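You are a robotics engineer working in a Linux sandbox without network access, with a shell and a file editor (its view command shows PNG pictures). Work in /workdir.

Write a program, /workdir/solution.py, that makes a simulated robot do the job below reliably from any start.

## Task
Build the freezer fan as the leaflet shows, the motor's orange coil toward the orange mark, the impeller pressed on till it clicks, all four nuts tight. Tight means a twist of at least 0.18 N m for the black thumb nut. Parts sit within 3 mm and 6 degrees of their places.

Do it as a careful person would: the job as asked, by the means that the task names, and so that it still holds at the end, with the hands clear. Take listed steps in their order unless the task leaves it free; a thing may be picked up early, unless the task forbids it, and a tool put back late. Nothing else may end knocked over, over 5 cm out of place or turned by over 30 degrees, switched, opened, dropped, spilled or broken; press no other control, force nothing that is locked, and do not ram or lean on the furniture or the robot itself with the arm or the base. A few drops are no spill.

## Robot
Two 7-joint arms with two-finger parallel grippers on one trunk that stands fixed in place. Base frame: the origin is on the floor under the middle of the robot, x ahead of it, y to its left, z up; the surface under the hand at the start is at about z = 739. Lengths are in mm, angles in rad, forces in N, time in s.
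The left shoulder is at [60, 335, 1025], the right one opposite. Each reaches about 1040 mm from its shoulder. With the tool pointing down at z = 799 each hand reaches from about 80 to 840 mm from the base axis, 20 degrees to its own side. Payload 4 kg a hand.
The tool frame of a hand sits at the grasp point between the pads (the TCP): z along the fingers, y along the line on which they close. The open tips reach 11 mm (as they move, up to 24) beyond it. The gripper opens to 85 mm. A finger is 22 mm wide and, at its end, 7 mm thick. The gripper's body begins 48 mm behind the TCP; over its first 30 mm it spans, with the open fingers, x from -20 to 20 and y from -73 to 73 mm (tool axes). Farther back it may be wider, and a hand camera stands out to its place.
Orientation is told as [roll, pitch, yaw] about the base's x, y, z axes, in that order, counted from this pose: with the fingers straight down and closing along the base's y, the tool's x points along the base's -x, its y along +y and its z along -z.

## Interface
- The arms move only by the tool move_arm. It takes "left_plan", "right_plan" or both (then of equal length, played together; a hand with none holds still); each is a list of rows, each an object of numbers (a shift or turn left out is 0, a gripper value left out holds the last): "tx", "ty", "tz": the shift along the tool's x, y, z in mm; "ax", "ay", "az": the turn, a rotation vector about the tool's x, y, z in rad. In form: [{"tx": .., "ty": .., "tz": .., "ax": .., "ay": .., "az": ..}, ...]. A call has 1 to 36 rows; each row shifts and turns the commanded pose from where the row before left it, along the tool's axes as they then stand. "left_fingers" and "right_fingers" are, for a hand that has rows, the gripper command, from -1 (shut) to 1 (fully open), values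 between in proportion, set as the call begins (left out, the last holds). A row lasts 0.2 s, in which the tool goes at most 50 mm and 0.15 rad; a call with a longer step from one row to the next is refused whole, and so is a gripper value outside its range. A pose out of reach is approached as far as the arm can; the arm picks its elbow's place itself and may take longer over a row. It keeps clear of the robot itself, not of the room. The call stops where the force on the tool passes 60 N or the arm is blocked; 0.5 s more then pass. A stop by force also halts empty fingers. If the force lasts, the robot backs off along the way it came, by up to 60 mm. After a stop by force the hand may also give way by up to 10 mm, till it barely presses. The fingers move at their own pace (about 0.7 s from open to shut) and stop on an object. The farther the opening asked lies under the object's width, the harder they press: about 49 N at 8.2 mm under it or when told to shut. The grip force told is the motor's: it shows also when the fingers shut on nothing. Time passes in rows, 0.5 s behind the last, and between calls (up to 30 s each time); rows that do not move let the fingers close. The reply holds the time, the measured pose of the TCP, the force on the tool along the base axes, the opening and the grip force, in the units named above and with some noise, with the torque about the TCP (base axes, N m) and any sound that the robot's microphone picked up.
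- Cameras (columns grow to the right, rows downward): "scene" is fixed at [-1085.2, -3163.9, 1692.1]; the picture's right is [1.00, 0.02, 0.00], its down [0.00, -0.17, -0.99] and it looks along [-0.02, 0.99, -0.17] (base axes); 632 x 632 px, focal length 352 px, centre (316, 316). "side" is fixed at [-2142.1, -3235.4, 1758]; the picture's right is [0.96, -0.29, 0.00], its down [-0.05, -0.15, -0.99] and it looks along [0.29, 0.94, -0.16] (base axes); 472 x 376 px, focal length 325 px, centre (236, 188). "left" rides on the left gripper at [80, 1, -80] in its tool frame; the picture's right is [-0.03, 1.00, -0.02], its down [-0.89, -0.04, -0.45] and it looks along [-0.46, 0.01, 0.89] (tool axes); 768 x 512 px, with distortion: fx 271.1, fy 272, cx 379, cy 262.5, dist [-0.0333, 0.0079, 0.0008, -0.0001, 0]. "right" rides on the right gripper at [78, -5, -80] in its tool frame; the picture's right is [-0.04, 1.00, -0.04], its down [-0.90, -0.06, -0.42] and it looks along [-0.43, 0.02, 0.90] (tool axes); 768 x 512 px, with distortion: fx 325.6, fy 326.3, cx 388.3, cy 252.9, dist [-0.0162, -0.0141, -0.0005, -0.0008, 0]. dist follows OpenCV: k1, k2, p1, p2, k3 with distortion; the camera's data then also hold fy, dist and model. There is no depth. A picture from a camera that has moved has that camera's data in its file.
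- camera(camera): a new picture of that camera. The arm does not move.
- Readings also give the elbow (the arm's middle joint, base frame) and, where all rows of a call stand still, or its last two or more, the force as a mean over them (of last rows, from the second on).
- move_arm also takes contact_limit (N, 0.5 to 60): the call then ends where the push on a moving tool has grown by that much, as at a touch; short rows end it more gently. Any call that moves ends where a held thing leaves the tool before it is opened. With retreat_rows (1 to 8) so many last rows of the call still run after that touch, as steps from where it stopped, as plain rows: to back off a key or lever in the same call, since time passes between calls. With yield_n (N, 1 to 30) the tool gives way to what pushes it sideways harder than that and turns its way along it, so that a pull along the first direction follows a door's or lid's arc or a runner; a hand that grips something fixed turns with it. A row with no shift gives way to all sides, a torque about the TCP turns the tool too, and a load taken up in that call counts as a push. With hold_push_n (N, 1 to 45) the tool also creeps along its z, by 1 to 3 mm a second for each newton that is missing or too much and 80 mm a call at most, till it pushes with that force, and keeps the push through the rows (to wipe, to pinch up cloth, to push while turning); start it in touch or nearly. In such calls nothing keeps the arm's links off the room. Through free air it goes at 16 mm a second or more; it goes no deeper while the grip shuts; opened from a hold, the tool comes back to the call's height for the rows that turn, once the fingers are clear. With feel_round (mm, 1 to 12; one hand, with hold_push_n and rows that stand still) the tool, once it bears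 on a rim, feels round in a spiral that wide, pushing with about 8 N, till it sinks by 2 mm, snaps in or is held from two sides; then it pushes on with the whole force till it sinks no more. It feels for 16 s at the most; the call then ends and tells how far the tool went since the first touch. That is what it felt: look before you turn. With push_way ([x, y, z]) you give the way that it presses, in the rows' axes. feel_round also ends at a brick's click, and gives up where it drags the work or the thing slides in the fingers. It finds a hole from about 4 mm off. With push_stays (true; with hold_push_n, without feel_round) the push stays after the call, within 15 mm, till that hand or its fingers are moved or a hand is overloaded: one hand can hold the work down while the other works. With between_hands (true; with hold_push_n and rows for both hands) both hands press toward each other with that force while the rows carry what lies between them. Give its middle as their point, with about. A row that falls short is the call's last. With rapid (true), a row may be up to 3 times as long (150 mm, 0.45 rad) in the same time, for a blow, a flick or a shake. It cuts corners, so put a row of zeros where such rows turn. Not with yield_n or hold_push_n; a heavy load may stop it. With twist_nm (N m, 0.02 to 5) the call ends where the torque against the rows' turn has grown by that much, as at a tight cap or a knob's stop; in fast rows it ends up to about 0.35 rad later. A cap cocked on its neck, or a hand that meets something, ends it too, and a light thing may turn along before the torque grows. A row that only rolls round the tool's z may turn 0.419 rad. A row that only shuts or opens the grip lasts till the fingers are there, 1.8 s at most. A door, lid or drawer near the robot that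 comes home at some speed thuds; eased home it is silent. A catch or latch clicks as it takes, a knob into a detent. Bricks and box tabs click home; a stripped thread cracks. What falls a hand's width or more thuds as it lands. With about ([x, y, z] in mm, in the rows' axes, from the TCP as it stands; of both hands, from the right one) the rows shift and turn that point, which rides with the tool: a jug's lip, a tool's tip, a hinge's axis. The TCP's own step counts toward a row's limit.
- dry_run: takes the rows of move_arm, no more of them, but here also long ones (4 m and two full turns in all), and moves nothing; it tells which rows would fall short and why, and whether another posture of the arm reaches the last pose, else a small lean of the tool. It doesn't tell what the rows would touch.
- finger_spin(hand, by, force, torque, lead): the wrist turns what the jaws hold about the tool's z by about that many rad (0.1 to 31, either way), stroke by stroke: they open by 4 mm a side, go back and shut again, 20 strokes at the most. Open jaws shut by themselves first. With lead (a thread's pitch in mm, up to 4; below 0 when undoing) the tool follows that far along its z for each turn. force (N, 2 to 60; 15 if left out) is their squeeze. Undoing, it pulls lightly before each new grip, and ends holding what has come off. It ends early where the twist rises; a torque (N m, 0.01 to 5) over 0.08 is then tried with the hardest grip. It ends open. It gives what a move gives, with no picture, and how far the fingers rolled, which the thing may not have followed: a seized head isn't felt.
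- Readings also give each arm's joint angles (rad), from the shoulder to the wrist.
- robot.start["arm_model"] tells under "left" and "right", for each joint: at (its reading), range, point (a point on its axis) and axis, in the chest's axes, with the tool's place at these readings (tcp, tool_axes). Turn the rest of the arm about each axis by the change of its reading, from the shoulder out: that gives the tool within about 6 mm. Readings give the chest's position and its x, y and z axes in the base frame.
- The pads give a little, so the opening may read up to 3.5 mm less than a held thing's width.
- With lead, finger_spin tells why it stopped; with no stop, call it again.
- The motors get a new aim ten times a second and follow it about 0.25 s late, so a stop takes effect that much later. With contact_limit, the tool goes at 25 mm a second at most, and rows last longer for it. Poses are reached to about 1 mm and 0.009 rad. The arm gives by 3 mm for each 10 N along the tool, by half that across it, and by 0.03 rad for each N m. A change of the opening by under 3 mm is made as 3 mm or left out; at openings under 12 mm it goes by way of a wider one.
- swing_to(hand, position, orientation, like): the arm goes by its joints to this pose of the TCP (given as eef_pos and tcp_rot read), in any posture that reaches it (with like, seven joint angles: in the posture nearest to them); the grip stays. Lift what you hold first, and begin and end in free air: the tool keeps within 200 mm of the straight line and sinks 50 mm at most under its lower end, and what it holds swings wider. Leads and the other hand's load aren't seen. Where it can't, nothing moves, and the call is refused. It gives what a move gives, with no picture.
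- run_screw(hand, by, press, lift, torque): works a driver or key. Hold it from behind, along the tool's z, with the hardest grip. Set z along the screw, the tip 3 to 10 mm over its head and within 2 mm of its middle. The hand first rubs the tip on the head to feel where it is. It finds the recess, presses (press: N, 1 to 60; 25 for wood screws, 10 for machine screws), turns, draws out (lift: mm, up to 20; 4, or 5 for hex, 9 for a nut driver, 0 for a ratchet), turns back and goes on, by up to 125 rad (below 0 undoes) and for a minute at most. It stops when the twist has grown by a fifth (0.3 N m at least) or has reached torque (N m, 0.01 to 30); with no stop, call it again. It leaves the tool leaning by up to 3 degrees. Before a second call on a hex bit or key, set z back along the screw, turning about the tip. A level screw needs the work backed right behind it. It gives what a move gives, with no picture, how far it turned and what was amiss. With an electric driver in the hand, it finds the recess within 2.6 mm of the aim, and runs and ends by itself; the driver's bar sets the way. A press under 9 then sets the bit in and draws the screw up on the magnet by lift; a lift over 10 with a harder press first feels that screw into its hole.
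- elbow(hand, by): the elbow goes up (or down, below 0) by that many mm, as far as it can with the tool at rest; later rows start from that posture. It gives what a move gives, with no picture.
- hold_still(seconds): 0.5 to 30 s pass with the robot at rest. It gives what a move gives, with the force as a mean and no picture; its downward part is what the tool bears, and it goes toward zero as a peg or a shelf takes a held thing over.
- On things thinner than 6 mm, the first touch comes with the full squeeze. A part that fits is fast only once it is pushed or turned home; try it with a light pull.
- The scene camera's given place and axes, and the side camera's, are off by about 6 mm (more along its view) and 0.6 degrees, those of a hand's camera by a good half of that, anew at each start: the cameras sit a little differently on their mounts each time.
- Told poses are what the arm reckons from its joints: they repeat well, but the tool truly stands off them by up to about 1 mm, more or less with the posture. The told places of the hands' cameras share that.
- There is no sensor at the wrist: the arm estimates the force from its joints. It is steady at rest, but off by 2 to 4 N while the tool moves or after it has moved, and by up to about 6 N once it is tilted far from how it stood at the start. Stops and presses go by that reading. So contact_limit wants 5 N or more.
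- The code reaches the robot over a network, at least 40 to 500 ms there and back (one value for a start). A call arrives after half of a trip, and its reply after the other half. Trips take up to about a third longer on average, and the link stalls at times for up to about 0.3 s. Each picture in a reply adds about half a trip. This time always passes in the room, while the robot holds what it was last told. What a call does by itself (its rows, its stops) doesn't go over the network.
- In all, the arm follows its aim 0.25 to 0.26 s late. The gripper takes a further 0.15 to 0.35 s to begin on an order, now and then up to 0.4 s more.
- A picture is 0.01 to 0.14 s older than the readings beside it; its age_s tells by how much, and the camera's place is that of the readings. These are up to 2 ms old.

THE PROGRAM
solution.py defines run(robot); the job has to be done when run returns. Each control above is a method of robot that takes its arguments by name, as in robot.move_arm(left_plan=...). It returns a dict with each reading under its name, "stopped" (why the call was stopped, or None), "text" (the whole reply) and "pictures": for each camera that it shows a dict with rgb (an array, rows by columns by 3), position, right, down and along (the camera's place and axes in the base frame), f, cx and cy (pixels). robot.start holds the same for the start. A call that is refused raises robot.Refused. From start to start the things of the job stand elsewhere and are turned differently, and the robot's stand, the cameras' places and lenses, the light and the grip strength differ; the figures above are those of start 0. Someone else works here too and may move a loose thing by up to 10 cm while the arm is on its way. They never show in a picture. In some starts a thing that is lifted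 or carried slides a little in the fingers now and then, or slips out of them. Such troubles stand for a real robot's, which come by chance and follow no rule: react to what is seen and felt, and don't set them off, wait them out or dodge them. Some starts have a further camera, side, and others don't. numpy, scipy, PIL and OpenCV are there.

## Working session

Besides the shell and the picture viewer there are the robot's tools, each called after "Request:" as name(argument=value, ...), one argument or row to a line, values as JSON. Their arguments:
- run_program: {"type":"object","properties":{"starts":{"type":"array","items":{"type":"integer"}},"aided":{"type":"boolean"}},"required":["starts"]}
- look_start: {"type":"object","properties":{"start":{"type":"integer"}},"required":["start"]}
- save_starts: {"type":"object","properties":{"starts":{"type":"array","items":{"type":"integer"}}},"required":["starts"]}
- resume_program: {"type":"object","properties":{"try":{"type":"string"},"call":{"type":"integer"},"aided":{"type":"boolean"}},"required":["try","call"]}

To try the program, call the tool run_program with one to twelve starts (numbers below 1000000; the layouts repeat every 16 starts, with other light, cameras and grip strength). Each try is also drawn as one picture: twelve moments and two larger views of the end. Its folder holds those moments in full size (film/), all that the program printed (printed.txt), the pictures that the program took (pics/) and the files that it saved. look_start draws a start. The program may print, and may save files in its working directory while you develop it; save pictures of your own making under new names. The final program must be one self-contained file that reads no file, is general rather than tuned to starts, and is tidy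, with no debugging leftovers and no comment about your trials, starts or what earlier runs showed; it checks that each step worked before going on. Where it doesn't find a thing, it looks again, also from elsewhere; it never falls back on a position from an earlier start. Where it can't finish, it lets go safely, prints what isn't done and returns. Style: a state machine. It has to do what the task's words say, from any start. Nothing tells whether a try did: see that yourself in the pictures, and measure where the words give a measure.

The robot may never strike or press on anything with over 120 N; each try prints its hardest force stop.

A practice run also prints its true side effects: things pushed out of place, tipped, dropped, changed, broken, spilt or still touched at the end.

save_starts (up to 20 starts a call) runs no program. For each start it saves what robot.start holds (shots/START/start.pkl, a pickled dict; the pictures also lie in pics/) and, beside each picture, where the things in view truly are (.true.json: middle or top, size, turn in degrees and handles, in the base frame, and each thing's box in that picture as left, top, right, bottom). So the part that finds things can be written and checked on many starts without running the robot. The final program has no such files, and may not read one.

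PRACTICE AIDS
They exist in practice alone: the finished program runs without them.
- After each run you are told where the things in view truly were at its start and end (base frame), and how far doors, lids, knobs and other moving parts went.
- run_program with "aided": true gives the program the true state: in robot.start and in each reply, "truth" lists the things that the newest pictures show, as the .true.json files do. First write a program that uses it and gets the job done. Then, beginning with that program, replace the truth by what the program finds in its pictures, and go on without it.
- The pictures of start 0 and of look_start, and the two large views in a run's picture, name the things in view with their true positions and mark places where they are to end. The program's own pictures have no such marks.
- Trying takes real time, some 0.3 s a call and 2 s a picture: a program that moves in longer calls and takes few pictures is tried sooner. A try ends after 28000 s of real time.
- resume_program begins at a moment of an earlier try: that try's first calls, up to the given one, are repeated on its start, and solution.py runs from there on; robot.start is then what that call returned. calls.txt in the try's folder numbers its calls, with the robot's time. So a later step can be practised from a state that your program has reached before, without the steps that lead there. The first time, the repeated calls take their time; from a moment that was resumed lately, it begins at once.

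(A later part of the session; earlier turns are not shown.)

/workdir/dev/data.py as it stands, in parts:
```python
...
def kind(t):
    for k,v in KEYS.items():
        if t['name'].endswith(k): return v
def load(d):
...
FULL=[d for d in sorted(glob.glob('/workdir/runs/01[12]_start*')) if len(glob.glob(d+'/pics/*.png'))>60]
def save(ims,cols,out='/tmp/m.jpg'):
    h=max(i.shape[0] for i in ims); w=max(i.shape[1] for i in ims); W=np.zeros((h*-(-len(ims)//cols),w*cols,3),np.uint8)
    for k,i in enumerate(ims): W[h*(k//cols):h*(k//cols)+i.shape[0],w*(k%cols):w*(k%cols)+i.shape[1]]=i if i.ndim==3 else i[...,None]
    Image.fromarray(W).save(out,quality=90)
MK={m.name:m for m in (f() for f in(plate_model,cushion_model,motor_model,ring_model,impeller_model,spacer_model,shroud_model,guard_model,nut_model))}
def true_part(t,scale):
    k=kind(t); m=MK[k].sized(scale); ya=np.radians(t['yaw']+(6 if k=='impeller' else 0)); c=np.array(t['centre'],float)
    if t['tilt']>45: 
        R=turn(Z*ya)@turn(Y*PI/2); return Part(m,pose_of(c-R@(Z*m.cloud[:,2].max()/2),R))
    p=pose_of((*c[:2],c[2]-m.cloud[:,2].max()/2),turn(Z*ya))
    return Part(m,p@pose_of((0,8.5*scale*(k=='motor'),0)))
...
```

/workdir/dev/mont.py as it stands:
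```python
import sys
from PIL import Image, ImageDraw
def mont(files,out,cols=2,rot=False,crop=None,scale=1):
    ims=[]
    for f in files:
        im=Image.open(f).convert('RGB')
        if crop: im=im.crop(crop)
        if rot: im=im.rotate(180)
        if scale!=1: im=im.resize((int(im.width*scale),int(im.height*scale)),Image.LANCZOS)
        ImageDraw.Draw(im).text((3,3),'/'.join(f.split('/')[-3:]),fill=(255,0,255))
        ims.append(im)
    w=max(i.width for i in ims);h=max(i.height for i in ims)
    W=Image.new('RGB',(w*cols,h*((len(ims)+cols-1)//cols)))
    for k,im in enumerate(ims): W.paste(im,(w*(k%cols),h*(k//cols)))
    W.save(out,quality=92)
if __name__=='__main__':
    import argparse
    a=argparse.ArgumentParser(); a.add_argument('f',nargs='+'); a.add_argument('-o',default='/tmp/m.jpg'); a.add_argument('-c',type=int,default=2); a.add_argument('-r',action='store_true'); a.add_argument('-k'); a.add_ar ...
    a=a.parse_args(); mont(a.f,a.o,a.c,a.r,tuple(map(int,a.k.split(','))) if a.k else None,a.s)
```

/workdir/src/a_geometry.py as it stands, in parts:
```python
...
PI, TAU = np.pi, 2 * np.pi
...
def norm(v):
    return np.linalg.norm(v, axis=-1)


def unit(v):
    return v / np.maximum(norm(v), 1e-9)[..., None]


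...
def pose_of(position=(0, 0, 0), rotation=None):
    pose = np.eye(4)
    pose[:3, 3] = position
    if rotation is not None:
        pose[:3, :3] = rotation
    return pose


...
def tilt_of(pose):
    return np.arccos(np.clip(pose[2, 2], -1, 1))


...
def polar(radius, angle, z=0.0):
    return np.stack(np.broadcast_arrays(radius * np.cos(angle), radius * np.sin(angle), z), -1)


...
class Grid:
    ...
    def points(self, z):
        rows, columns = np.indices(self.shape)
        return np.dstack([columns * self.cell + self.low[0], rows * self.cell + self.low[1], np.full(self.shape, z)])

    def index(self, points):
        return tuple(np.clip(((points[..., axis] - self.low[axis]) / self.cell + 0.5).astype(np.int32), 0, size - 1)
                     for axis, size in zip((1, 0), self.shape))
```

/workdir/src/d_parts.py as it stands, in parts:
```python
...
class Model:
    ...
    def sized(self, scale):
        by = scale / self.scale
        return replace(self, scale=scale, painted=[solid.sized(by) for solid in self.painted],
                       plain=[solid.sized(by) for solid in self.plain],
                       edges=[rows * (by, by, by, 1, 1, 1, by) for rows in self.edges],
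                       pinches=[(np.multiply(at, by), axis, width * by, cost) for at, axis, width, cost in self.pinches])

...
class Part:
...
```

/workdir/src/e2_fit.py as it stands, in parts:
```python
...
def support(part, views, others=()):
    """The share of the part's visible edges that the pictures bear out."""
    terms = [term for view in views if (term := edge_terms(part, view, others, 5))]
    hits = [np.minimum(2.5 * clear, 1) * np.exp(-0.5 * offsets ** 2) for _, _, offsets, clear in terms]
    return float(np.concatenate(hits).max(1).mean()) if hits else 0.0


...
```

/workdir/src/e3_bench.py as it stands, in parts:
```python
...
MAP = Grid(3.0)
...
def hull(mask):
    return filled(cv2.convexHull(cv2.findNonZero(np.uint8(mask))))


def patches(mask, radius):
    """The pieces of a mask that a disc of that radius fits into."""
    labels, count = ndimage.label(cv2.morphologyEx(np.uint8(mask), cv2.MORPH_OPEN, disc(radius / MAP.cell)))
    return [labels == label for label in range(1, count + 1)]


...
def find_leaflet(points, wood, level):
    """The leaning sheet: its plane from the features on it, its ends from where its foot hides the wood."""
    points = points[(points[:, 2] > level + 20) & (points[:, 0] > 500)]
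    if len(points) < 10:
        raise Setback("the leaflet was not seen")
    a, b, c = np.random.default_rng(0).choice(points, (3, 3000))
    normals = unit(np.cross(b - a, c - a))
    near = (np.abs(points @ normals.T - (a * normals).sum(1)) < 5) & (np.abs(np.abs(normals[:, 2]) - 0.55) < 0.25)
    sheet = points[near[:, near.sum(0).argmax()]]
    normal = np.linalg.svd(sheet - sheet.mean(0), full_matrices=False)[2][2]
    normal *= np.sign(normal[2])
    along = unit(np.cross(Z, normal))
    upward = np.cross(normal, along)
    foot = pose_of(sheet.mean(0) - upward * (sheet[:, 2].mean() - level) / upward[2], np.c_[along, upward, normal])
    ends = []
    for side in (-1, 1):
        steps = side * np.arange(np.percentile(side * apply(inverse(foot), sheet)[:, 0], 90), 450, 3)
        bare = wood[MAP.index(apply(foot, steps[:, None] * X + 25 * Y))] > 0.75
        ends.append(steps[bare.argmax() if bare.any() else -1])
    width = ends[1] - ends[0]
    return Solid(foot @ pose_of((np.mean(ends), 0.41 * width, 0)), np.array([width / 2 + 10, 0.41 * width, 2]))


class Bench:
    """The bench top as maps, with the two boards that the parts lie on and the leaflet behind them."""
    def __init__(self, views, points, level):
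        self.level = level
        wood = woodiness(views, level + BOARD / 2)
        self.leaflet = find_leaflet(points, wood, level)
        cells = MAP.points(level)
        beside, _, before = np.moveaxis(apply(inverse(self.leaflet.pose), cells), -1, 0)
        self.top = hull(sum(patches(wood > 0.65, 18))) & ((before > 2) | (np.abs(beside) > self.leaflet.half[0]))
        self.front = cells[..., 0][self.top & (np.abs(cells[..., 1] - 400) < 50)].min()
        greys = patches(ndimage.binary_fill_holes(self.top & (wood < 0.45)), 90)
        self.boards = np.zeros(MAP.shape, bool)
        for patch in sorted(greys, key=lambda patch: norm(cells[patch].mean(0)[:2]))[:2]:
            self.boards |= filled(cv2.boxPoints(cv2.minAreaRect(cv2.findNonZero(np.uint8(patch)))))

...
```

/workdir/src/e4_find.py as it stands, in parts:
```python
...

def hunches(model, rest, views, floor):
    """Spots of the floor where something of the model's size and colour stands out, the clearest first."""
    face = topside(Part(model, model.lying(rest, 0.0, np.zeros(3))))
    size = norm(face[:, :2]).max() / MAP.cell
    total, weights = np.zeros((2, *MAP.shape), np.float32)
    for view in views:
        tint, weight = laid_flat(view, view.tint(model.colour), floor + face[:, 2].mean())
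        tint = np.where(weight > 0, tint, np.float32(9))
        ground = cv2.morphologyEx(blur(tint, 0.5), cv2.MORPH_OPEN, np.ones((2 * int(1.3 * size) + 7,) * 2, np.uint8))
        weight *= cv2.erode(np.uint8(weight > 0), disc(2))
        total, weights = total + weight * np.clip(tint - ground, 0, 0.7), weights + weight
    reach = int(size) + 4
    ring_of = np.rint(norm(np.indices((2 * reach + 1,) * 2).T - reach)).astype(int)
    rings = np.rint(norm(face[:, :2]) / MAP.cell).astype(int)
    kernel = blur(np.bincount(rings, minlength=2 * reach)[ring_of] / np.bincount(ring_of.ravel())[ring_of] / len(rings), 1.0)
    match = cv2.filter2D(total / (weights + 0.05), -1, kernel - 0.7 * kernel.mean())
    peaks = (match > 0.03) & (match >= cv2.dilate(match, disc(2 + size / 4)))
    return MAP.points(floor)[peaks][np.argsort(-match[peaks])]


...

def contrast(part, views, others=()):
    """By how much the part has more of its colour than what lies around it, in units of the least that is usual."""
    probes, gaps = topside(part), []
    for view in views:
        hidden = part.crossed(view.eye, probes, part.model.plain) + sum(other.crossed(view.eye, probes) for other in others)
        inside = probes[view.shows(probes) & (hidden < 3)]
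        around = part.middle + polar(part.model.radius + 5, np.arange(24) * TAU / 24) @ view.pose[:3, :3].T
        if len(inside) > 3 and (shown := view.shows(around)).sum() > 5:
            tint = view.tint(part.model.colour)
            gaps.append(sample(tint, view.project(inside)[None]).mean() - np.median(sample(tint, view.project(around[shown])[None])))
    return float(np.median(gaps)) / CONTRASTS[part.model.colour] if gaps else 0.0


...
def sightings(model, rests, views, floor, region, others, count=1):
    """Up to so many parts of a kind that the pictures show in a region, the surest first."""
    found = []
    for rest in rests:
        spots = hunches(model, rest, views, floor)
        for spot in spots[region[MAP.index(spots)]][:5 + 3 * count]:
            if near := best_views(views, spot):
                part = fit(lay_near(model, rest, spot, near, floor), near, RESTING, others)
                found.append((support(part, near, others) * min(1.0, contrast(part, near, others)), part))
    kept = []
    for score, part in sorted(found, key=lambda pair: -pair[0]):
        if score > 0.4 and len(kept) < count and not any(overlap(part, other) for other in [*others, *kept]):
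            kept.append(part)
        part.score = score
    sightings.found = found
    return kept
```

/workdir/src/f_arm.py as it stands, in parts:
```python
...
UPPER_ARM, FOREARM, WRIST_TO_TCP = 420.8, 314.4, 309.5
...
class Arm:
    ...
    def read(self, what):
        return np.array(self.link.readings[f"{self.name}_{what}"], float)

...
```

View /tmp/m.jpg

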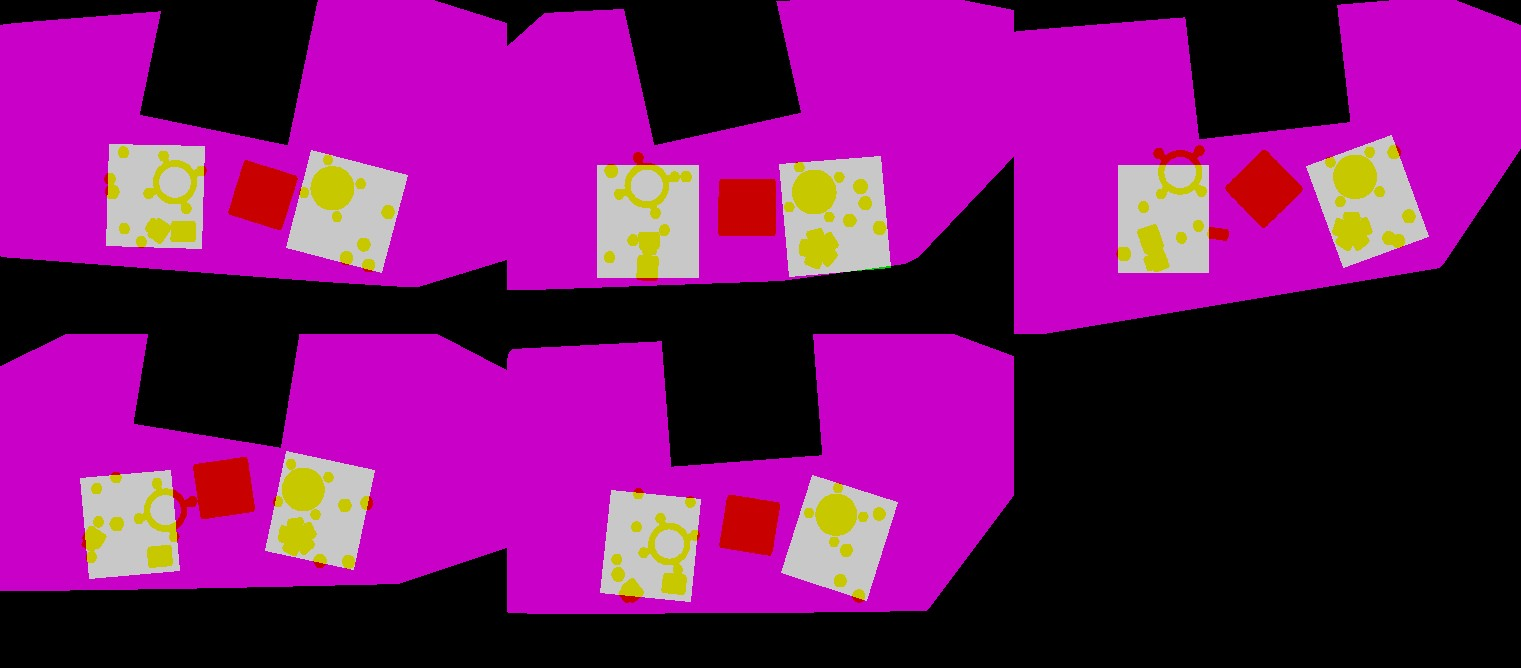

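```bash
cd /workdir && python - <<'E'
p='src/e3_bench.py'; s=open(p).read()
s=s.replace("self.top = hull(sum(patches(wood > 0.65, 18))) &","planks = hull(sum(patch for patch in patches(wood > 0.65, 12) if patch[cells[..., 0] > 450].any()))\n        self.top = planks &")
s=s.replace("0.41 * width","0.37 * width")
open(p,'w').write(s)
p='src/e4_find.py'; s=open(p).read()
s=s.replace("def hunches(model, rest, views, floor):","def hunches(model, rest, views, floor, region):")
s=s.replace("cv2.filter2D(total / (weights + 0.05)","cv2.filter2D(region * total / (weights + 0.05)")
s=s.replace('''        spots = hunches(model, rest, views, floor)
        for spot in spots[region[MAP.index(spots)]][:5 + 3 * count]:''','''        for spot in hunches(model, rest, views, floor, region)[:3 + 2 * count]:''')
s=s.replace('''def contrast(part''','''def refit(part, views, others=(), leeway=LOOSE):
    """The best of several fits that start around the part's pose, and its support."""
    shifts = [np.zeros(3), *polar(3.5, np.arange(6) * TAU / 6), *polar(7, (np.arange(6) + 0.5) * TAU / 6)]
    fits = [fit(Part(part.model, pose_of(shift) @ part.pose), views, leeway, others) for shift in shifts]
    best = fit(max(fits, key=lambda each: support(each, views, others)), views, leeway, others, widest=1.5)
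    return best, support(best, views, others)


def contrast(part''')
open(p,'w').write(s)
E
cat > /tmp/a.py <<'E'
exec(open('/workdir/dev/data.py').read())
OUT=pickle.load(open('/workdir/dev/fits.pkl','rb')); rng=np.random.default_rng(0)
for d in FULL:
    V,T=load(d); o=OUT[d]
    for v in V: v.mount.error=o['mounts'][v.hand]
    for name,pose,tag in o['parts']:
        if name=='cushion' or tilt_of(pose)>.5:
            vs=[v for v in V if v.tag==tag]; m=MK[name].sized(o['scale']); t=[t for t in T if tuple(t['centre'])==tag[1]][0]; tp=true_part(t,m.scale); R=[]
            for i in range(40):
                q=pose_of(rng.uniform(-1,1,3)*(6,6,2))@(tp.pose if name=='cushion' else pose); p=fit(Part(m,q),vs,RESTING); R.append((support(p,vs),p.middle-tp.middle,np.degrees(tilt_of(p.pose))))
            R.sort(key=lambda r:-r[0]); K=[]
            for r in R:
                for k in K:
                    if norm(k[0][1]-r[1])<1: k.append(r); break
                else: K.append([r])
            print(d[-7:],name,' | '.join('%d x %.2f %s %.0f'%(len(k),k[0][0],k[0][1].round(1),k[0][2]) for k in K[:4]))
E
python /tmp/a.py; python dev/t_find.py | grep -E "impeller|start"
```

```text
start12 cushion 13 x 0.72 [-0.2  0.5  0.2] 0 | 1 x 0.50 [-0.3 -3.3  0.4] 1 | 5 x 0.50 [-0.5  2.7 -0.7] 4 | 2 x 0.48 [ 2.5  0.4 -0.2] 2
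start13 cushion 13 x 0.71 [-0.6  0.2  0.2] 0 | 3 x 0.59 [-0.6  3.3 -0.3] 1 | 1 x 0.56 [ 0.5 -0.5  2.7] 4 | 3 x 0.52 [-4.1  0.4  0.7] 2
start15 cushion 27 x 0.68 [-0.2  0.2 -0.2] 0 | 4 x 0.51 [3.5 1.4 0.2] 0 | 3 x 0.50 [ 0.4  1.8 -2.7] 2 | 1 x 0.50 [-1.9 -0.5  0.1] 1
start15 spacer 1 x 0.15 [-1.1 13.5  2.6] 92 | 1 x 0.13 [-3.8 11.7  5.2] 88 | 1 x 0.12 [7.  8.6 2.7] 92 | 2 x 0.11 [-0.1 -3.1  1.1] 94
_start2 cushion 31 x 0.75 [ 0.6 -0.1 -0.1] 0 | 4 x 0.58 [ 0.6  1.4 -0.4] 5 | 3 x 0.51 [-0.5 -0.3 -0.1] 7 | 1 x 0.48 [4.  0.2 0.3] 3
_start5 cushion 39 x 0.78 [ 0.5  0.3 -0. ] 0 | 1 x 0.64 [ 0.2 -0.3 -1.2] 3
/workdir/runs/011_start12 2.2 730.638036080727 351.0 [840.97 101.65 869.71] [226.8  160.43   2.  ] [-101.69   60.09] [859.0, 93.0, 864.0] -102.0
  impeller   1.8s 0.14(437,t5,c1.2) 0.08(467,t4,c7.2) -0.07(99,t1,c-0.4)
/workdir/runs/011_start13 2.0 741.7701171788384 291.0 [843.69 115.1  879.76] [225.65 159.58   2.  ] [-77.47  59.85] [864.0, 119.0, 876.0] -77.0
  impeller   1.7s 0.09(552,t4,c6.5) 0.05(603,t2,c0.6) 0.01(242,t0,c0.0)
/workdir/runs/011_start15 1.8 740.4835103130692 276.0 [840.36 -13.74 880.71] [228.35 161.58   2.  ] [-83.51  60.21] [859.0, -10.0, 873.0] -84.0
  impeller   1.5s 0.13(550,t6,c6.7) 0.09(581,t2,c0.6) 0.02(517,t1,c0.4)
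/workdir/runs/011_start2 1.9 732.0190692818489 384.0 [925.02 124.89 869.65] [224.14 158.46   2.  ] [-99.25  60.29] [945.0, 120.0, 866.0] -100.0
  impeller   1.5s 0.09(403,t2,c5.7) 0.02(511,t3,c0.5) 0.00(484,t1,c-0.1)
/workdir/runs/011_start5 1.8 730.1273371689816 312.0 [851.63  46.46 869.48] [227.14 160.68   2.  ] [-85.63  60.14] [871.0, 49.0, 863.0] -86.0
  impeller   1.6s 0.10(450,t9,c1.8) 0.09(519,t5,c0.6) 0.05(497,t10,c0.6)
```

```bash
cd /workdir && cat > /tmp/a.py <<'E'
exec(open('/workdir/dev/data.py').read())
PP=pickle.load(open('/workdir/dev/points.pkl','rb')); ims=[]
for d in FULL[:3]:
    V,T=load(d); pts,mm=PP[d]
    for v in V: v.mount.error=mm[v.hand]
    vs=[v for v in V if v.tag in('high','low')]; t0=time.time()
    b=Bench(vs,pts,np.median(pts[pts[:,2]<775,2])-BOARD)
    m=MK['impeller'].sized(.97); tr=[t['centre'] for t in T if kind(t)=='impeller']
    f=cv2.filter2D
    def g(a,*k): r=f(a,*k); ims.extend([np.uint8(np.clip(a*400,0,255)).T,np.uint8(np.clip(r*1200,0,255)).T]); return r
    cv2.filter2D=g; H=hunches(m,np.zeros(3),vs,b.floor,b.top); cv2.filter2D=f
    print(tr,H[:9,:2].tolist())
    if '15' in d:
        ims2=[v.rgb for v in V if v.tag[0]=='spacer' and v.tag[1][2]<755]
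save(ims,2); save(ims2,2,'/tmp/n.jpg')
E
python /tmp/a.py
```

```text
[[439.0, -199.0, 754.0]] [[606.0, 236.0], [381.0, 221.0], [489.0, -457.0], [336.0, -310.0], [348.0, -226.0], [657.0, 353.0], [513.0, 287.0], [492.0, 227.0], [381.0, -283.0]]
[[404.0, -176.0, 767.0], [405.0, -212.0, 767.0]] [[597.0, 341.0], [507.0, -421.0], [501.0, 71.0], [558.0, 71.0], [561.0, 11.0], [495.0, 11.0], [486.0, 353.0], [606.0, 392.0], [555.0, -262.0]]
[[456.0, -255.0, 764.0]] [[636.0, 263.0], [327.0, 317.0], [528.0, 224.0], [510.0, 329.0], [741.0, -760.0], [705.0, -445.0], [486.0, -478.0], [543.0, 8.0], [456.0, -256.0]]
```

View /tmp/m.jpg

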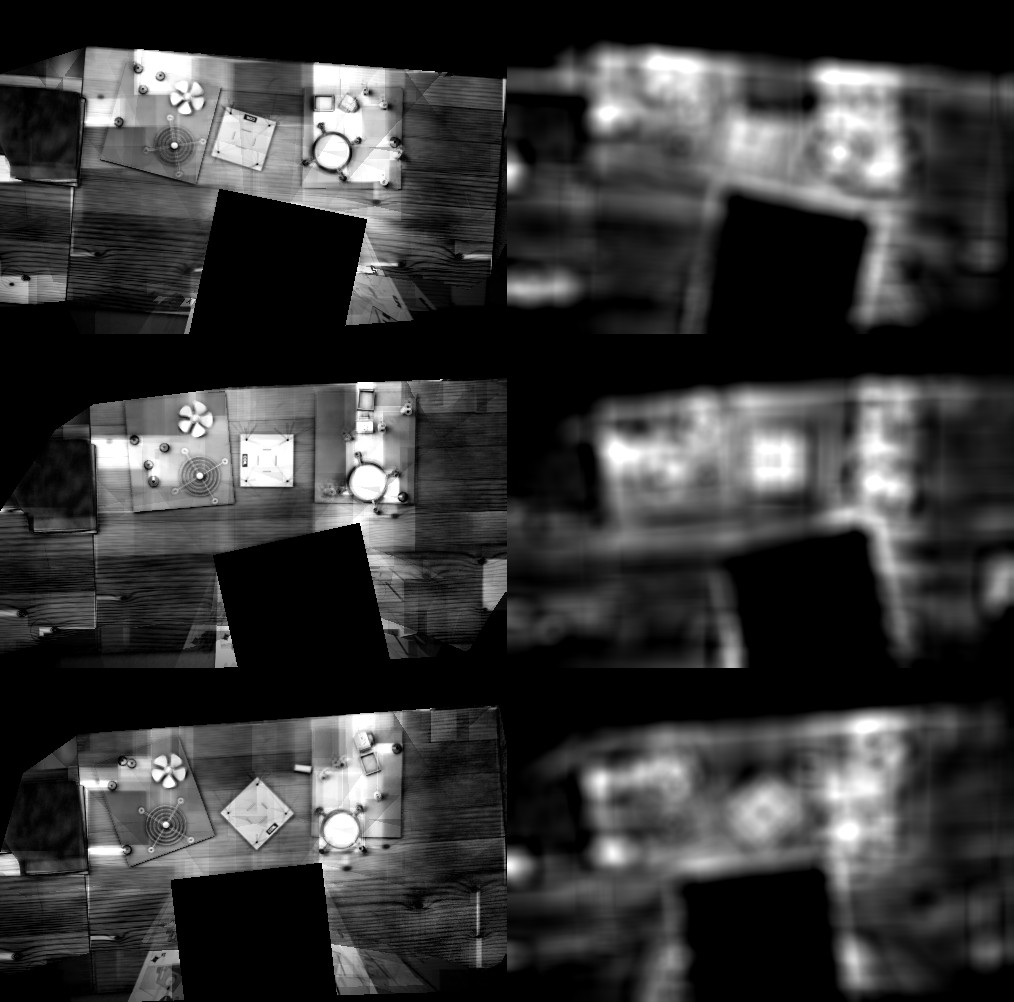

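View /tmp/n.jpg

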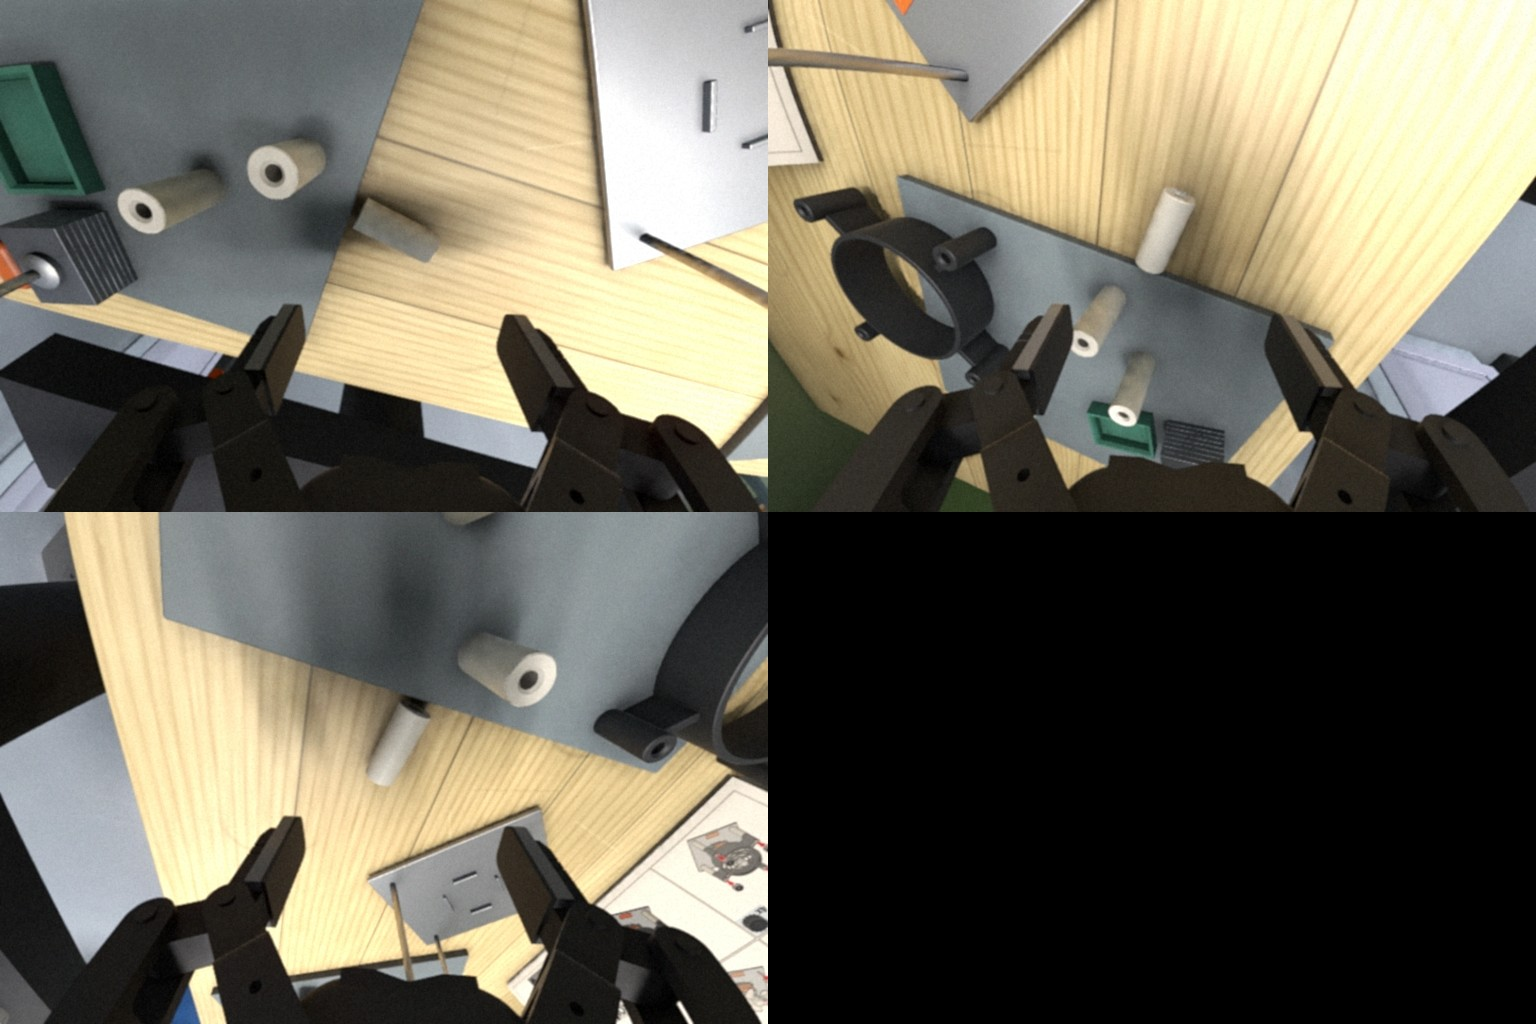

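```bash
cd /workdir && python - <<'E'
p='src/e4_find.py'; s=open(p).read()
a=s.index("        tint = np.where(weight > 0, tint, np.float32(9))"); b=s.index("    reach = int(size) + 4")
s=s[:a]+'''        total += weight * np.clip(tint - background(tint, weight > 0, int(2 * size) + 5), 0, 0.7)
        weights += weight
'''+s[b:]
s=s.replace('''def hunches(''','''def background(values, known, reach):
    """The median around each cell; unknown cells count as high and low in turn, which leaves it unbiased."""
    levels = np.where(known, np.clip(128 + 60 * (values - (usual := np.median(values[known]))), 0, 255),
                      255 * (np.indices(values.shape).sum(0) % 2))
    return usual + (cv2.medianBlur(np.uint8(levels), 2 * reach + 1) - 127.5) / 60


def hunches(''')
s=s.replace("(weights + 0.05)","(weights + 0.15)")
open(p,'w').write(s)
E
python dev/t_find.py | cut -c1-170; python - <<'E'
import pickle,numpy as np
s=pickle.load(open('/workdir/shots/0/start.pkl','rb')); print(s['arm_model']['left'])
E
```

```text
/workdir/runs/011_start12 2.3 730.638036080727 351.0 [840.97 101.65 869.71] [226.8  160.43   2.  ] [-101.69   60.09] [859.0, 93.0, 864.0] -102.0
  base plate 3.5s *0.51(2,t0,c3.1) 0.23(268,t0,c2.8) 0.23(342,t1,c1.6)
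    0.9808394987478705 730.3826634725771 [ 0.82  0.44 -1.75]
  shroud     2.3s *0.77(1,t0,c2.9) 0.22(121,t0,c0.8) 0.10(114,t1,c2.1)
  guard      2.6s *0.70(1,t0,c2.7) 0.13(154,t3,c2.3) 0.12(553,t1,c1.4)
  impeller   1.7s *0.88(1,t0,c2.1) 0.09(397,t4,c0.8) 0.09(948,t5,c1.0)
  motor      9.8s *0.63(0,t0,c2.2) 0.23(159,t86,c1.3) 0.22(167,t84,c1.5)
  cushion    2.0s *0.55(4,t1,c2.3) 0.27(233,t4,c1.6) 0.23(792,t13,c0.9)
  drip ring  2.8s *0.79(0,t0,c3.5) 0.20(15,t86,c2.0) 0.10(1171,t89,c0.6)
  nut        6.5s *0.83(2,t1,c2.1) *0.83(1,t0,c2.4) *0.83(1,t1,c2.3) *0.81(1,t1,c2.3) 0.62(2,t179,c2.1) 0.60(1,t178,c2.3) 0.56(1,t178,c2.4) 0.55(1,t178,c2.3) 0.43(142,t10
  spacer     4.2s *0.76(0,t0,c3.6) *0.76(1,t0,c3.5) *0.76(0,t0,c3.4) *0.69(0,t1,c3.6) 0.35(719,t1,c4.6) 0.32(991,t89,c2.4) 0.29(54,t89,c1.1) 0.27(905,t89,c2.5) 0.16(823,t
/workdir/runs/011_start13 1.9 741.7701171788384 291.0 [843.69 115.1  879.76] [225.65 159.58   2.  ] [-77.47  59.85] [864.0, 119.0, 876.0] -77.0
  base plate 3.5s *0.48(4,t0,c3.1) 0.20(604,t1,c1.1) 0.18(343,t1,c2.3)
    0.9965082170642446 743.3936092360399 [-0.21 -0.02 -1.67]
  shroud     2.2s *0.79(0,t0,c2.7) 0.11(894,t9,c1.2) 0.09(876,t7,c1.4)
  guard      2.5s *0.79(1,t0,c3.1) 0.14(163,t3,c2.2) 0.10(367,t6,c1.1)
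  impeller   1.8s *0.89(1,t0,c2.1) 0.13(228,t7,c0.7) 0.07(603,t2,c0.7)
  motor      9.9s *0.61(1,t0,c2.2) 0.31(6,t89,c2.1) 0.30(14,t89,c1.2)
  cushion    2.0s *0.62(3,t0,c3.3) 0.25(910,t11,c1.9) 0.25(743,t3,c2.6)
  drip ring  2.8s *0.88(1,t0,c3.7) 0.15(13,t88,c2.2) 0.13(408,t89,c0.7)
  nut        6.8s *0.83(0,t0,c2.1) *0.80(1,t0,c2.4) *0.78(0,t0,c2.1) *0.75(1,t1,c2.0) 0.61(1,t179,c2.1) 0.58(1,t178,c2.1) 0.55(2,t178,c2.0) 0.51(1,t177,c2.5) 0.42(153,t10
  spacer     4.8s *0.83(0,t0,c4.4) *0.78(1,t0,c4.4) *0.78(0,t0,c4.6) *0.75(1,t0,c4.0) 0.49(95,t88,c1.2) 0.19(931,t90,c2.5) 0.18(139,t1,c1.0) 0.17(139,t4,c0.5) 0.15(804,t8
/workdir/runs/011_start15 1.9 740.4835103130692 276.0 [840.36 -13.74 880.71] [228.35 161.58   2.  ] [-83.51  60.21] [859.0, -10.0, 873.0] -84.0
  base plate 2.9s *0.45(3,t0,c3.4) 0.19(225,t1,c2.9) 0.16(363,t0,c3.4)
    0.9846221143470625 739.8010787072448 [ 0.31  0.57 -2.32]
  shroud     2.0s *0.68(0,t0,c3.3) 0.12(214,t3,c0.9) 0.09(814,t1,c3.1)
  guard      2.4s *0.76(1,t0,c3.7) 0.14(283,t7,c1.3) 0.12(169,t1,c1.9)
  impeller   1.6s *0.91(1,t0,c2.3) 0.11(679,t2,c1.3) 0.09(581,t2,c0.6)
  motor      9.4s *0.59(1,t0,c2.2) 0.32(5,t93,c2.1) 0.27(11,t90,c2.0)
  cushion    2.1s *0.49(5,t3,c1.7) 0.25(923,t14,c1.6) 0.25(758,t7,c1.7)
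  drip ring  2.5s *0.83(1,t1,c3.2) 0.29(12,t89,c2.5) 0.04(1043,t84,c0.3)
  nut        6.6s *0.83(1,t0,c1.9) *0.77(0,t1,c2.0) *0.71(1,t1,c1.4) *0.71(1,t0,c1.7) 0.58(1,t179,c1.9) 0.51(2,t179,c1.6) 0.49(0,t179,c2.0) 0.48(1,t178,c1.7) 0.38(136,t98
  spacer     4.8s *0.74(1,t0,c3.3) *0.73(1,t0,c4.3) *0.72(1,t0,c3.9) *0.46(2,t89,c3.0) 0.27(120,t89,c0.8) 0.19(697,t93,c0.6) 0.19(914,t90,c3.3) 0.17(293,t0,c1.0) 0.16(776
/workdir/runs/011_start2 1.9 732.0190692818489 384.0 [925.02 124.89 869.65] [224.14 158.46   2.  ] [-99.25  60.29] [945.0, 120.0, 866.0] -100.0
  base plate 2.9s *0.70(2,t0,c3.1) 0.17(245,t1,c2.6) 0.16(348,t0,c3.2)
    0.9581369647925719 733.8715877554554 [ 1.39 -0.7   0.63]
  shroud     2.4s *0.68(1,t0,c2.9) 0.23(120,t0,c1.2) 0.18(80,t0,c0.9)
  guard      2.6s *0.74(1,t0,c3.3) 0.13(138,t2,c1.7) 0.12(331,t6,c1.0)
  impeller   1.8s *0.82(1,t0,c2.4) 0.13(368,t18,c0.8) 0.07(671,t0,c0.6)
  motor      9.9s *0.58(1,t0,c2.2) 0.25(1186,t3,c0.8) 0.18(1169,t88,c0.7)
  cushion    2.1s *0.58(6,t6,c2.9) 0.28(349,t2,c1.5) 0.23(304,t5,c2.4)
  drip ring  2.9s *0.84(2,t2,c3.7) 0.21(15,t88,c2.7) 0.08(1081,t92,c0.2)
  nut        6.9s *0.74(2,t1,c2.0) *0.72(2,t1,c2.0) *0.68(2,t1,c1.8) *0.68(1,t0,c1.8) 0.51(2,t179,c1.8) 0.50(2,t179,c2.1) 0.50(1,t179,c1.7) 0.49(1,t179,c2.0) 0.36(203,t88
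  spacer     4.9s *0.80(2,t0,c4.2) *0.74(1,t0,c4.0) *0.72(1,t0,c4.3) *0.67(1,t0,c4.6) 0.27(939,t82,c1.2) 0.18(1077,t91,c1.6) 0.14(19,t90,c0.9) 0.12(1175,t90,c0.5) 0.10(10
/workdir/runs/011_start5 2.1 730.1273371689816 312.0 [851.63  46.46 869.48] [227.14 160.68   2.  ] [-85.63  60.14] [871.0, 49.0, 863.0] -86.0
  base plate 3.7s *0.48(6,t1,c3.8) 0.21(615,t2,c2.1) 0.20(348,t0,c4.1)
    0.9272025508496148 730.3056984220037 [ 0.07 -0.64  0.92]
  shroud     2.3s *0.73(1,t0,c2.5) 0.13(115,t0,c0.6) 0.10(844,t6,c1.5)
  guard      2.6s *0.75(1,t0,c3.7) 0.14(652,t12,c1.7) 0.13(310,t5,c1.2)
  impeller   1.8s *0.87(1,t0,c2.5) 0.14(470,t2,c0.8) 0.08(415,t5,c1.4)
  motor      9.7s *0.64(1,t0,c2.2) 0.36(10,t98,c2.0) 0.27(11,t87,c1.8)
  cushion    2.0s *0.60(6,t3,c2.5) 0.29(839,t13,c1.1) 0.24(977,t6,c1.1)
  drip ring  2.7s *0.80(1,t1,c3.3) 0.28(6,t91,c3.0) 0.07(82,t0,c0.8)
  nut        7.1s *0.82(1,t1,c2.2) *0.79(1,t0,c2.3) *0.79(1,t1,c2.8) *0.75(1,t1,c2.4) 0.58(1,t179,c2.3) 0.56(1,t178,c2.5) 0.54(0,t178,c2.2) 0.53(1,t178,c2.8) 0.38(147,t96
  spacer     4.9s *0.78(1,t0,c4.3) *0.78(1,t0,c4.3) *0.74(1,t0,c4.2) *0.70(1,t0,c4.1) 0.33(597,t90,c1.5) 0.32(30,t89,c1.1) 0.30(78,t87,c1.5) 0.20(191,t2,c1.1) 0.20(193,t1
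{'at': [0.05585, 0.34854, -0.61069, 1.43274, 0.19862, 1.42349, 2.47523], 'range': [[-3.05433, 3.05433], [-2.19911, 2.19911], [-3.05433, 3.05433], [0.03491, 2.53073], [-3.05433, 3.05433], [-2.04204, 2.04204], [-3.05433, 3.05433]], 'point': [[60.0, 330.0, -128.4], [60.3, 335.4, 0.0], [132.4, 337.7, 197.7], [200.4, 328.7, 396.7], [358.6, 196.1, 367.1], [440.7, 131.1, 351.5], [440.4, 130.9, 184.0]], 'axis': [[0.0, 0.0, -1.0], [0.0558, 0.9984, 0.0], [0.341, -0.0191, 0.9399], [0.5838, 0.7879, -0.1958], [0.7767, -0.6123, -0.1478], [0.619, 0.7854, -0.0008], [-0.0014, 0.0001, -1.0]], 'slides': [False, False, False, False, False, False, False], 'tcp': [440.2, 131.0, 42.0], 'tool_axes': [[-1.0, 0.0011, 0.0014], [0.0011, 1.0, 0.0001], [-0.0014, 0.0001, -1.0]]}
```

```bash
cd /workdir && ls src && cat > /tmp/a.py <<'E'
exec(open('/workdir/dev/data.py').read())
R=[]
for d in FULL:
    META,T=pickle.load(open(f'{d}/meta.pkl','rb'))
    for m in META:
        sd=1 if m['hand']=='left' else -1; sh=np.array([60,335*sd,1025.]); P=m['tool']; f=P[:3,2]; w=P[:3,3]-309.5*f; out=w-sh
        left=unit(np.cross(Z,out)); up=np.cross(unit(out),left); e=m['elbow']-sh; sw=np.arctan2(e@left,e@up)
        fa=unit(w-m['elbow']); bend=np.arccos(fa@f); tw=np.arctan2(np.cross(P[:3,0],fa)@f,fa@P[:3,0])
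        st=norm(out); al=(UPPER_ARM**2-FOREARM**2+st**2)/2/st; fa0=unit(out-al*unit(out)-np.sqrt(UPPER_ARM**2-al**2)*up); tw0=np.arctan2(np.cross(P[:3,0],fa0)@f,fa0@P[:3,0])
        h=unit(np.cross(e,fa)); h2=unit(np.cross(fa,f)); q5=np.arctan2(np.cross(h,h2)@fa,h@h2)
        R.append([sd,sw,tw0,tw,bend,q5,st,f@left,np.arctan2(out[1],out[0]),*m['q'],*m['elbow']])
R=np.array(R); print(R[:44:2].round(2))
print('q6',np.abs(R[:,4]-R[:,14]).max(),'q5',np.abs(R[:,5]-R[:,13]).max(),'q7',np.abs(R[:,3]-R[:,15]).max(),np.abs(R[:,3]+R[:,15]).max())
for sd in(1,-1):
    r=R[R[:,0]==sd]; A=np.c_[np.ones(len(r)),r[:,2],r[:,7],r[:,8]]; c=np.linalg.lstsq(A,r[:,1],rcond=None)[0]; print(sd,c,np.std(r[:,1]-A@c),r[:,1].min(),r[:,1].max(),(r[:,17]*sd).max())
E
python /tmp/a.py
```

```text
a_geometry.py
b_shapes.py
c_view.py
d_parts.py
e1_stereo.py
e2_fit.py
e3_bench.py
e4_find.py
f_arm.py
h_space.py
[[   1.      0.05    0.92    0.96    1.34    0.03  499.83   -0.     -0.1    -0.12    0.14   -0.23    1.66    0.03    1.34   -0.94  117.    342.   1441.9 ]
 [   1.      0.54   -1.19   -0.98    1.72    0.46  688.2    -0.     -0.35    0.14    0.8    -0.64    0.72    0.45    1.71    1.    356.9   296.   1321.  ]
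 [   1.      0.03    2.21    2.23    1.37    0.02  549.42   -0.     -0.58    0.53    0.28   -0.04    1.48    0.01    1.38   -2.21  163.9   275.1  1429.  ]
 [  -1.     -0.03   -0.9    -0.93    1.34   -0.02  500.63   -0.      0.1    -0.03    0.14   -0.13    1.66    0.02    1.34   -0.9   119.   -336.9  1441.  ]
 [  -1.     -0.42    1.2     1.04    1.71   -0.36  689.08    0.01    0.35    0.18    0.78   -0.49    0.72    0.34    1.7     1.06  349.8  -283.9  1325.9 ]
 [  -1.      0.02   -2.2    -2.18    1.38    0.02  549.31   -0.      0.58    0.64    0.28    0.1     1.48   -0.02    1.38   -2.16  157.   -265.2  1429.  ]
 [   1.     -0.13   -0.35   -0.49    1.01   -0.13  468.27    0.      0.15    0.09    0.36    0.35    1.79   -0.14    1.02    0.51  210.    322.1  1418.  ]
 [   1.     -0.17   -0.41   -0.48    1.28   -0.28  682.71   -0.1     0.15   -0.08    0.92    0.23    0.77   -0.31    1.28    0.51  394.1   362.1  1279.1 ]
 [   1.     -0.2     0.     -0.12    1.31   -0.19  631.15   -0.     -0.22    0.35    0.75    0.3     1.1    -0.21    1.32    0.14  332.    235.9  1332.  ]
 [   1.     -0.12    0.36    0.27    1.16   -0.12  565.24    0.     -0.67    0.8     0.57    0.24    1.42   -0.14    1.17   -0.24  223.1   169.1  1378.1 ]
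 [   1.     -0.27    0.75    0.69    1.43   -0.25  722.14    0.02   -0.4     0.45    1.09    0.35    0.42   -0.31    1.44   -0.67  398.9   172.9  1219.  ]
 [   1.      0.08   -1.06   -0.99    0.9     0.21  570.14    0.09   -0.71    0.65    0.66   -0.09    1.4     0.18    0.89    1.02  270.    178.2  1356.1 ]
 [   1.     -0.49    1.94    1.66    1.34   -0.48  642.51    0.     -0.61    0.88    0.88    0.65    1.06   -0.49    1.35   -1.64  273.1    84.2  1290.7 ]
 [   1.     -0.21    0.76    0.34    0.43   -0.07  473.13    0.18   -0.74    1.02    0.54    0.42    1.79   -0.11    0.43   -0.29  178.1   148.1  1385.  ]
 [   1.     -0.37    2.41    1.17    0.36   -0.84  308.56    0.1    -0.15    0.78    0.47    0.86    2.35   -0.85    0.38   -1.13  203.1   198.8  1398.  ]
 [   1.      0.1    -1.59   -1.43    0.66    0.16  433.96    0.     -0.27    0.14    0.59   -0.16    1.91    0.15    0.66    1.46  292.1   301.9  1375.  ]
 [   1.     -0.28    0.92    0.61    0.92   -0.19  480.34    0.11   -0.43    0.71    0.7     0.45    1.76   -0.2     0.93   -0.59  270.9   157.   1344.8 ]
 [   1.     -0.45    2.71    1.66    0.5    -0.75  359.62    0.12   -0.26    0.92    0.55    0.93    2.18   -0.76    0.51   -1.62  202.9   157.   1381.  ]
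 [   1.      0.02   -1.18   -1.15    0.67    0.04  422.28    0.      0.16   -0.19    0.52   -0.01    1.95    0.01    0.67    1.19  265.    375.2  1390.1 ]
 [   1.     -0.33    0.79    0.47    1.06   -0.38  489.89   -0.04    0.14    0.19    0.69    0.53    1.72   -0.38    1.07   -0.45  327.1   285.   1346.9 ]
 [   1.     -0.32    0.55   -0.16    0.27    0.2   410.72    0.37   -0.08    0.44    0.69    0.54    2.      0.14    0.27    0.24  307.    220.   1347.1 ]
 [   1.     -0.67    2.37    1.86    1.18   -0.71  568.79    0.     -0.2     0.66    0.88    0.91    1.42   -0.71    1.19   -1.84  324.    135.9  1289.  ]]
q6 0.018584360616023143 q5 2.1993391262681925 q7 4.587259723173169 4.59120211666095
1 [-0.17 -0.15 -0.54 -0.26] 0.18652052641582442 -1.0431794028888641 0.5423592951564902 409.0
-1 [ 0.14 -0.14 -0.41 -0.13] 0.1623247610777034 -0.41657582178906494 0.7703149384541371 419.0
```

```bash
cd /workdir && python dev/mont.py shots/{0,1,2,3,4,5,6,7,8,9,10,11}/pics/000_scene.png -c 4 -k 400,200,560,380 -s 2.2; python dev/mont.py runs/011_start2/film.png -c 1 -o /tmp/n.jpg
```

```text
(no output)
```

View /tmp/n.jpg

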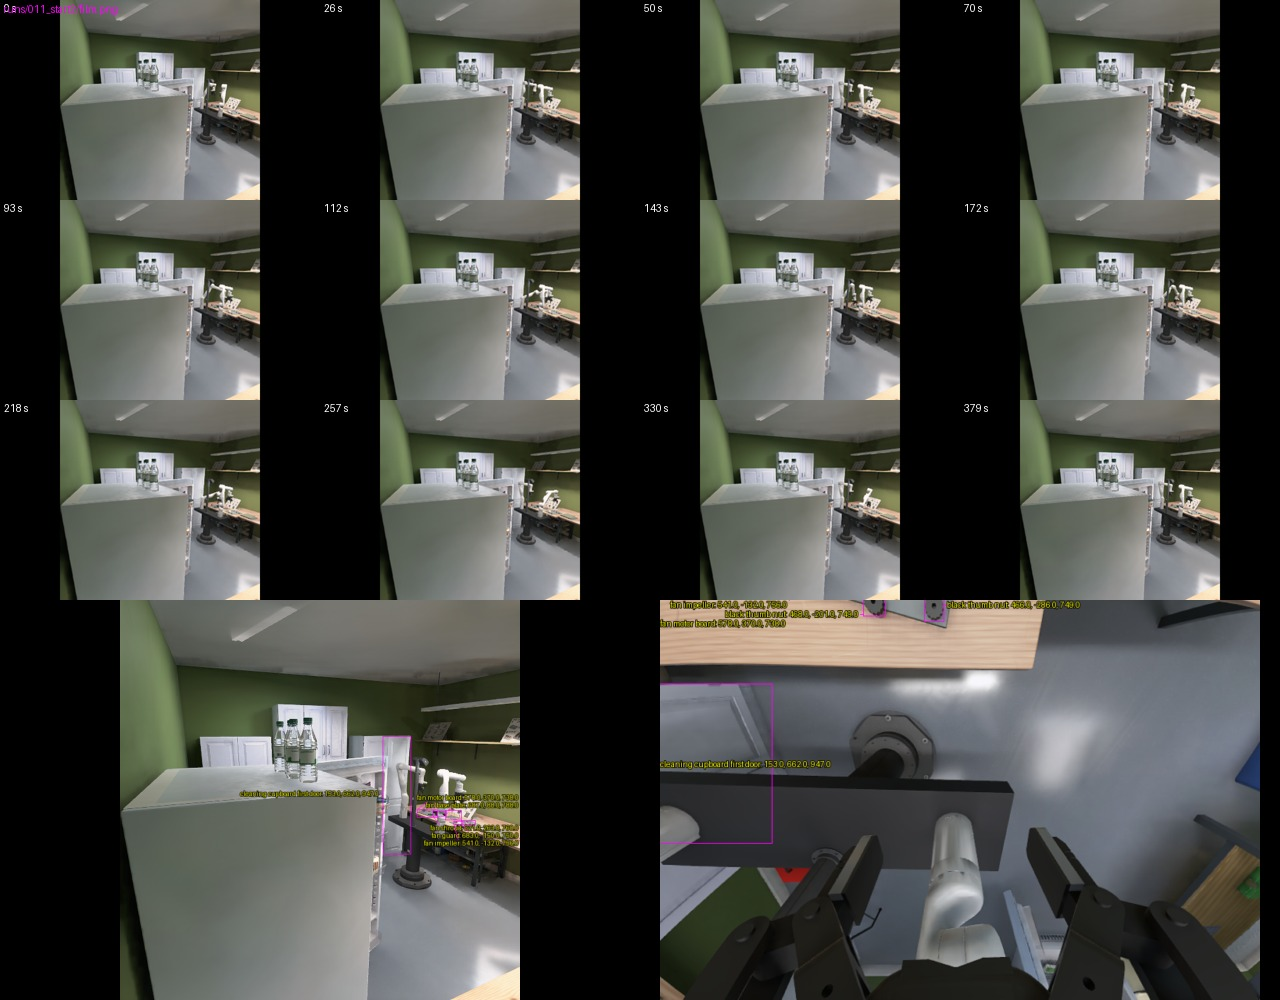

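```bash
cd /workdir && cat > /tmp/a.py <<'E'
import sys,os; sys.path.insert(0,'/workdir'); import truth,numpy as np
for i in sorted(map(int,os.listdir('shots'))):
    T=truth.load(i); s=''
    for t in T:
        if 'cupboard first' in t['name'] and 'size' in t:
            a=np.radians(t['yaw']); u=np.array([np.cos(a),np.sin(a)]) if t['size'][0]>t['size'][1] else np.array([-np.sin(a),np.cos(a)]); u*=np.sign(u[0])
            s+=' door %s dir %s size %s '%((t['centre'][:2]+u*max(t['size'][:2])/2).round(),u.round(2),t['size'])+str({k:v for k,v in t.items() if 'hand' in k})
        if 'motor board' in t['name']: s+=' board %s'%(t['centre'],)
    P=[t['centre'][:2] for t in T if any(t['name'].endswith(k) for k in('spacer','cushion','fan motor','ring','shroud','nut')) and t['centre'][1]>370]
    print(i,s,np.int32(P).tolist())
E
python /tmp/a.py | cut -c1-230 | head -22
```

```text
0  board [627.0, 121.0, 744.0] []
1  []
2  board [578.0, 370.0, 738.0] [[579, 410], [532, 481], [479, 486], [586, 464], [685, 469], [718, 412]]
3  board [570.0, 246.0, 736.0] [[699, 385]]
4  []
5  board [514.0, 328.0, 735.0] [[428, 425], [376, 389], [473, 430], [571, 372]]
6  [[605, 382], [688, 453], [734, 432]]
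7  board [574.0, 315.0, 744.0] [[568, 400], [619, 436], [426, 402], [437, 439], [688, 417]]
8  []
9  []
10  board [607.0, 320.0, 740.0] [[476, 435], [669, 420], [672, 377]]
11  board [630.0, 372.0, 741.0] [[639, 419], [564, 378], [593, 475], [687, 481], [744, 442]]
12  [[575, 423], [465, 386], [614, 429], [694, 389]]
13  board [489.0, 336.0, 748.0] [[637, 446], [379, 451], [430, 381]]
14  board [611.0, 222.0, 744.0] []
15  board [494.0, 311.0, 745.0] [[389, 430]]
16  []
19  board [570.0, 247.0, 736.0] [[699, 385]]
20  []
22  board [603.0, 296.0, 751.0] [[605, 382], [689, 453], [734, 432]]
24  []
31  board [494.0, 311.0, 745.0] [[389, 430]]
```

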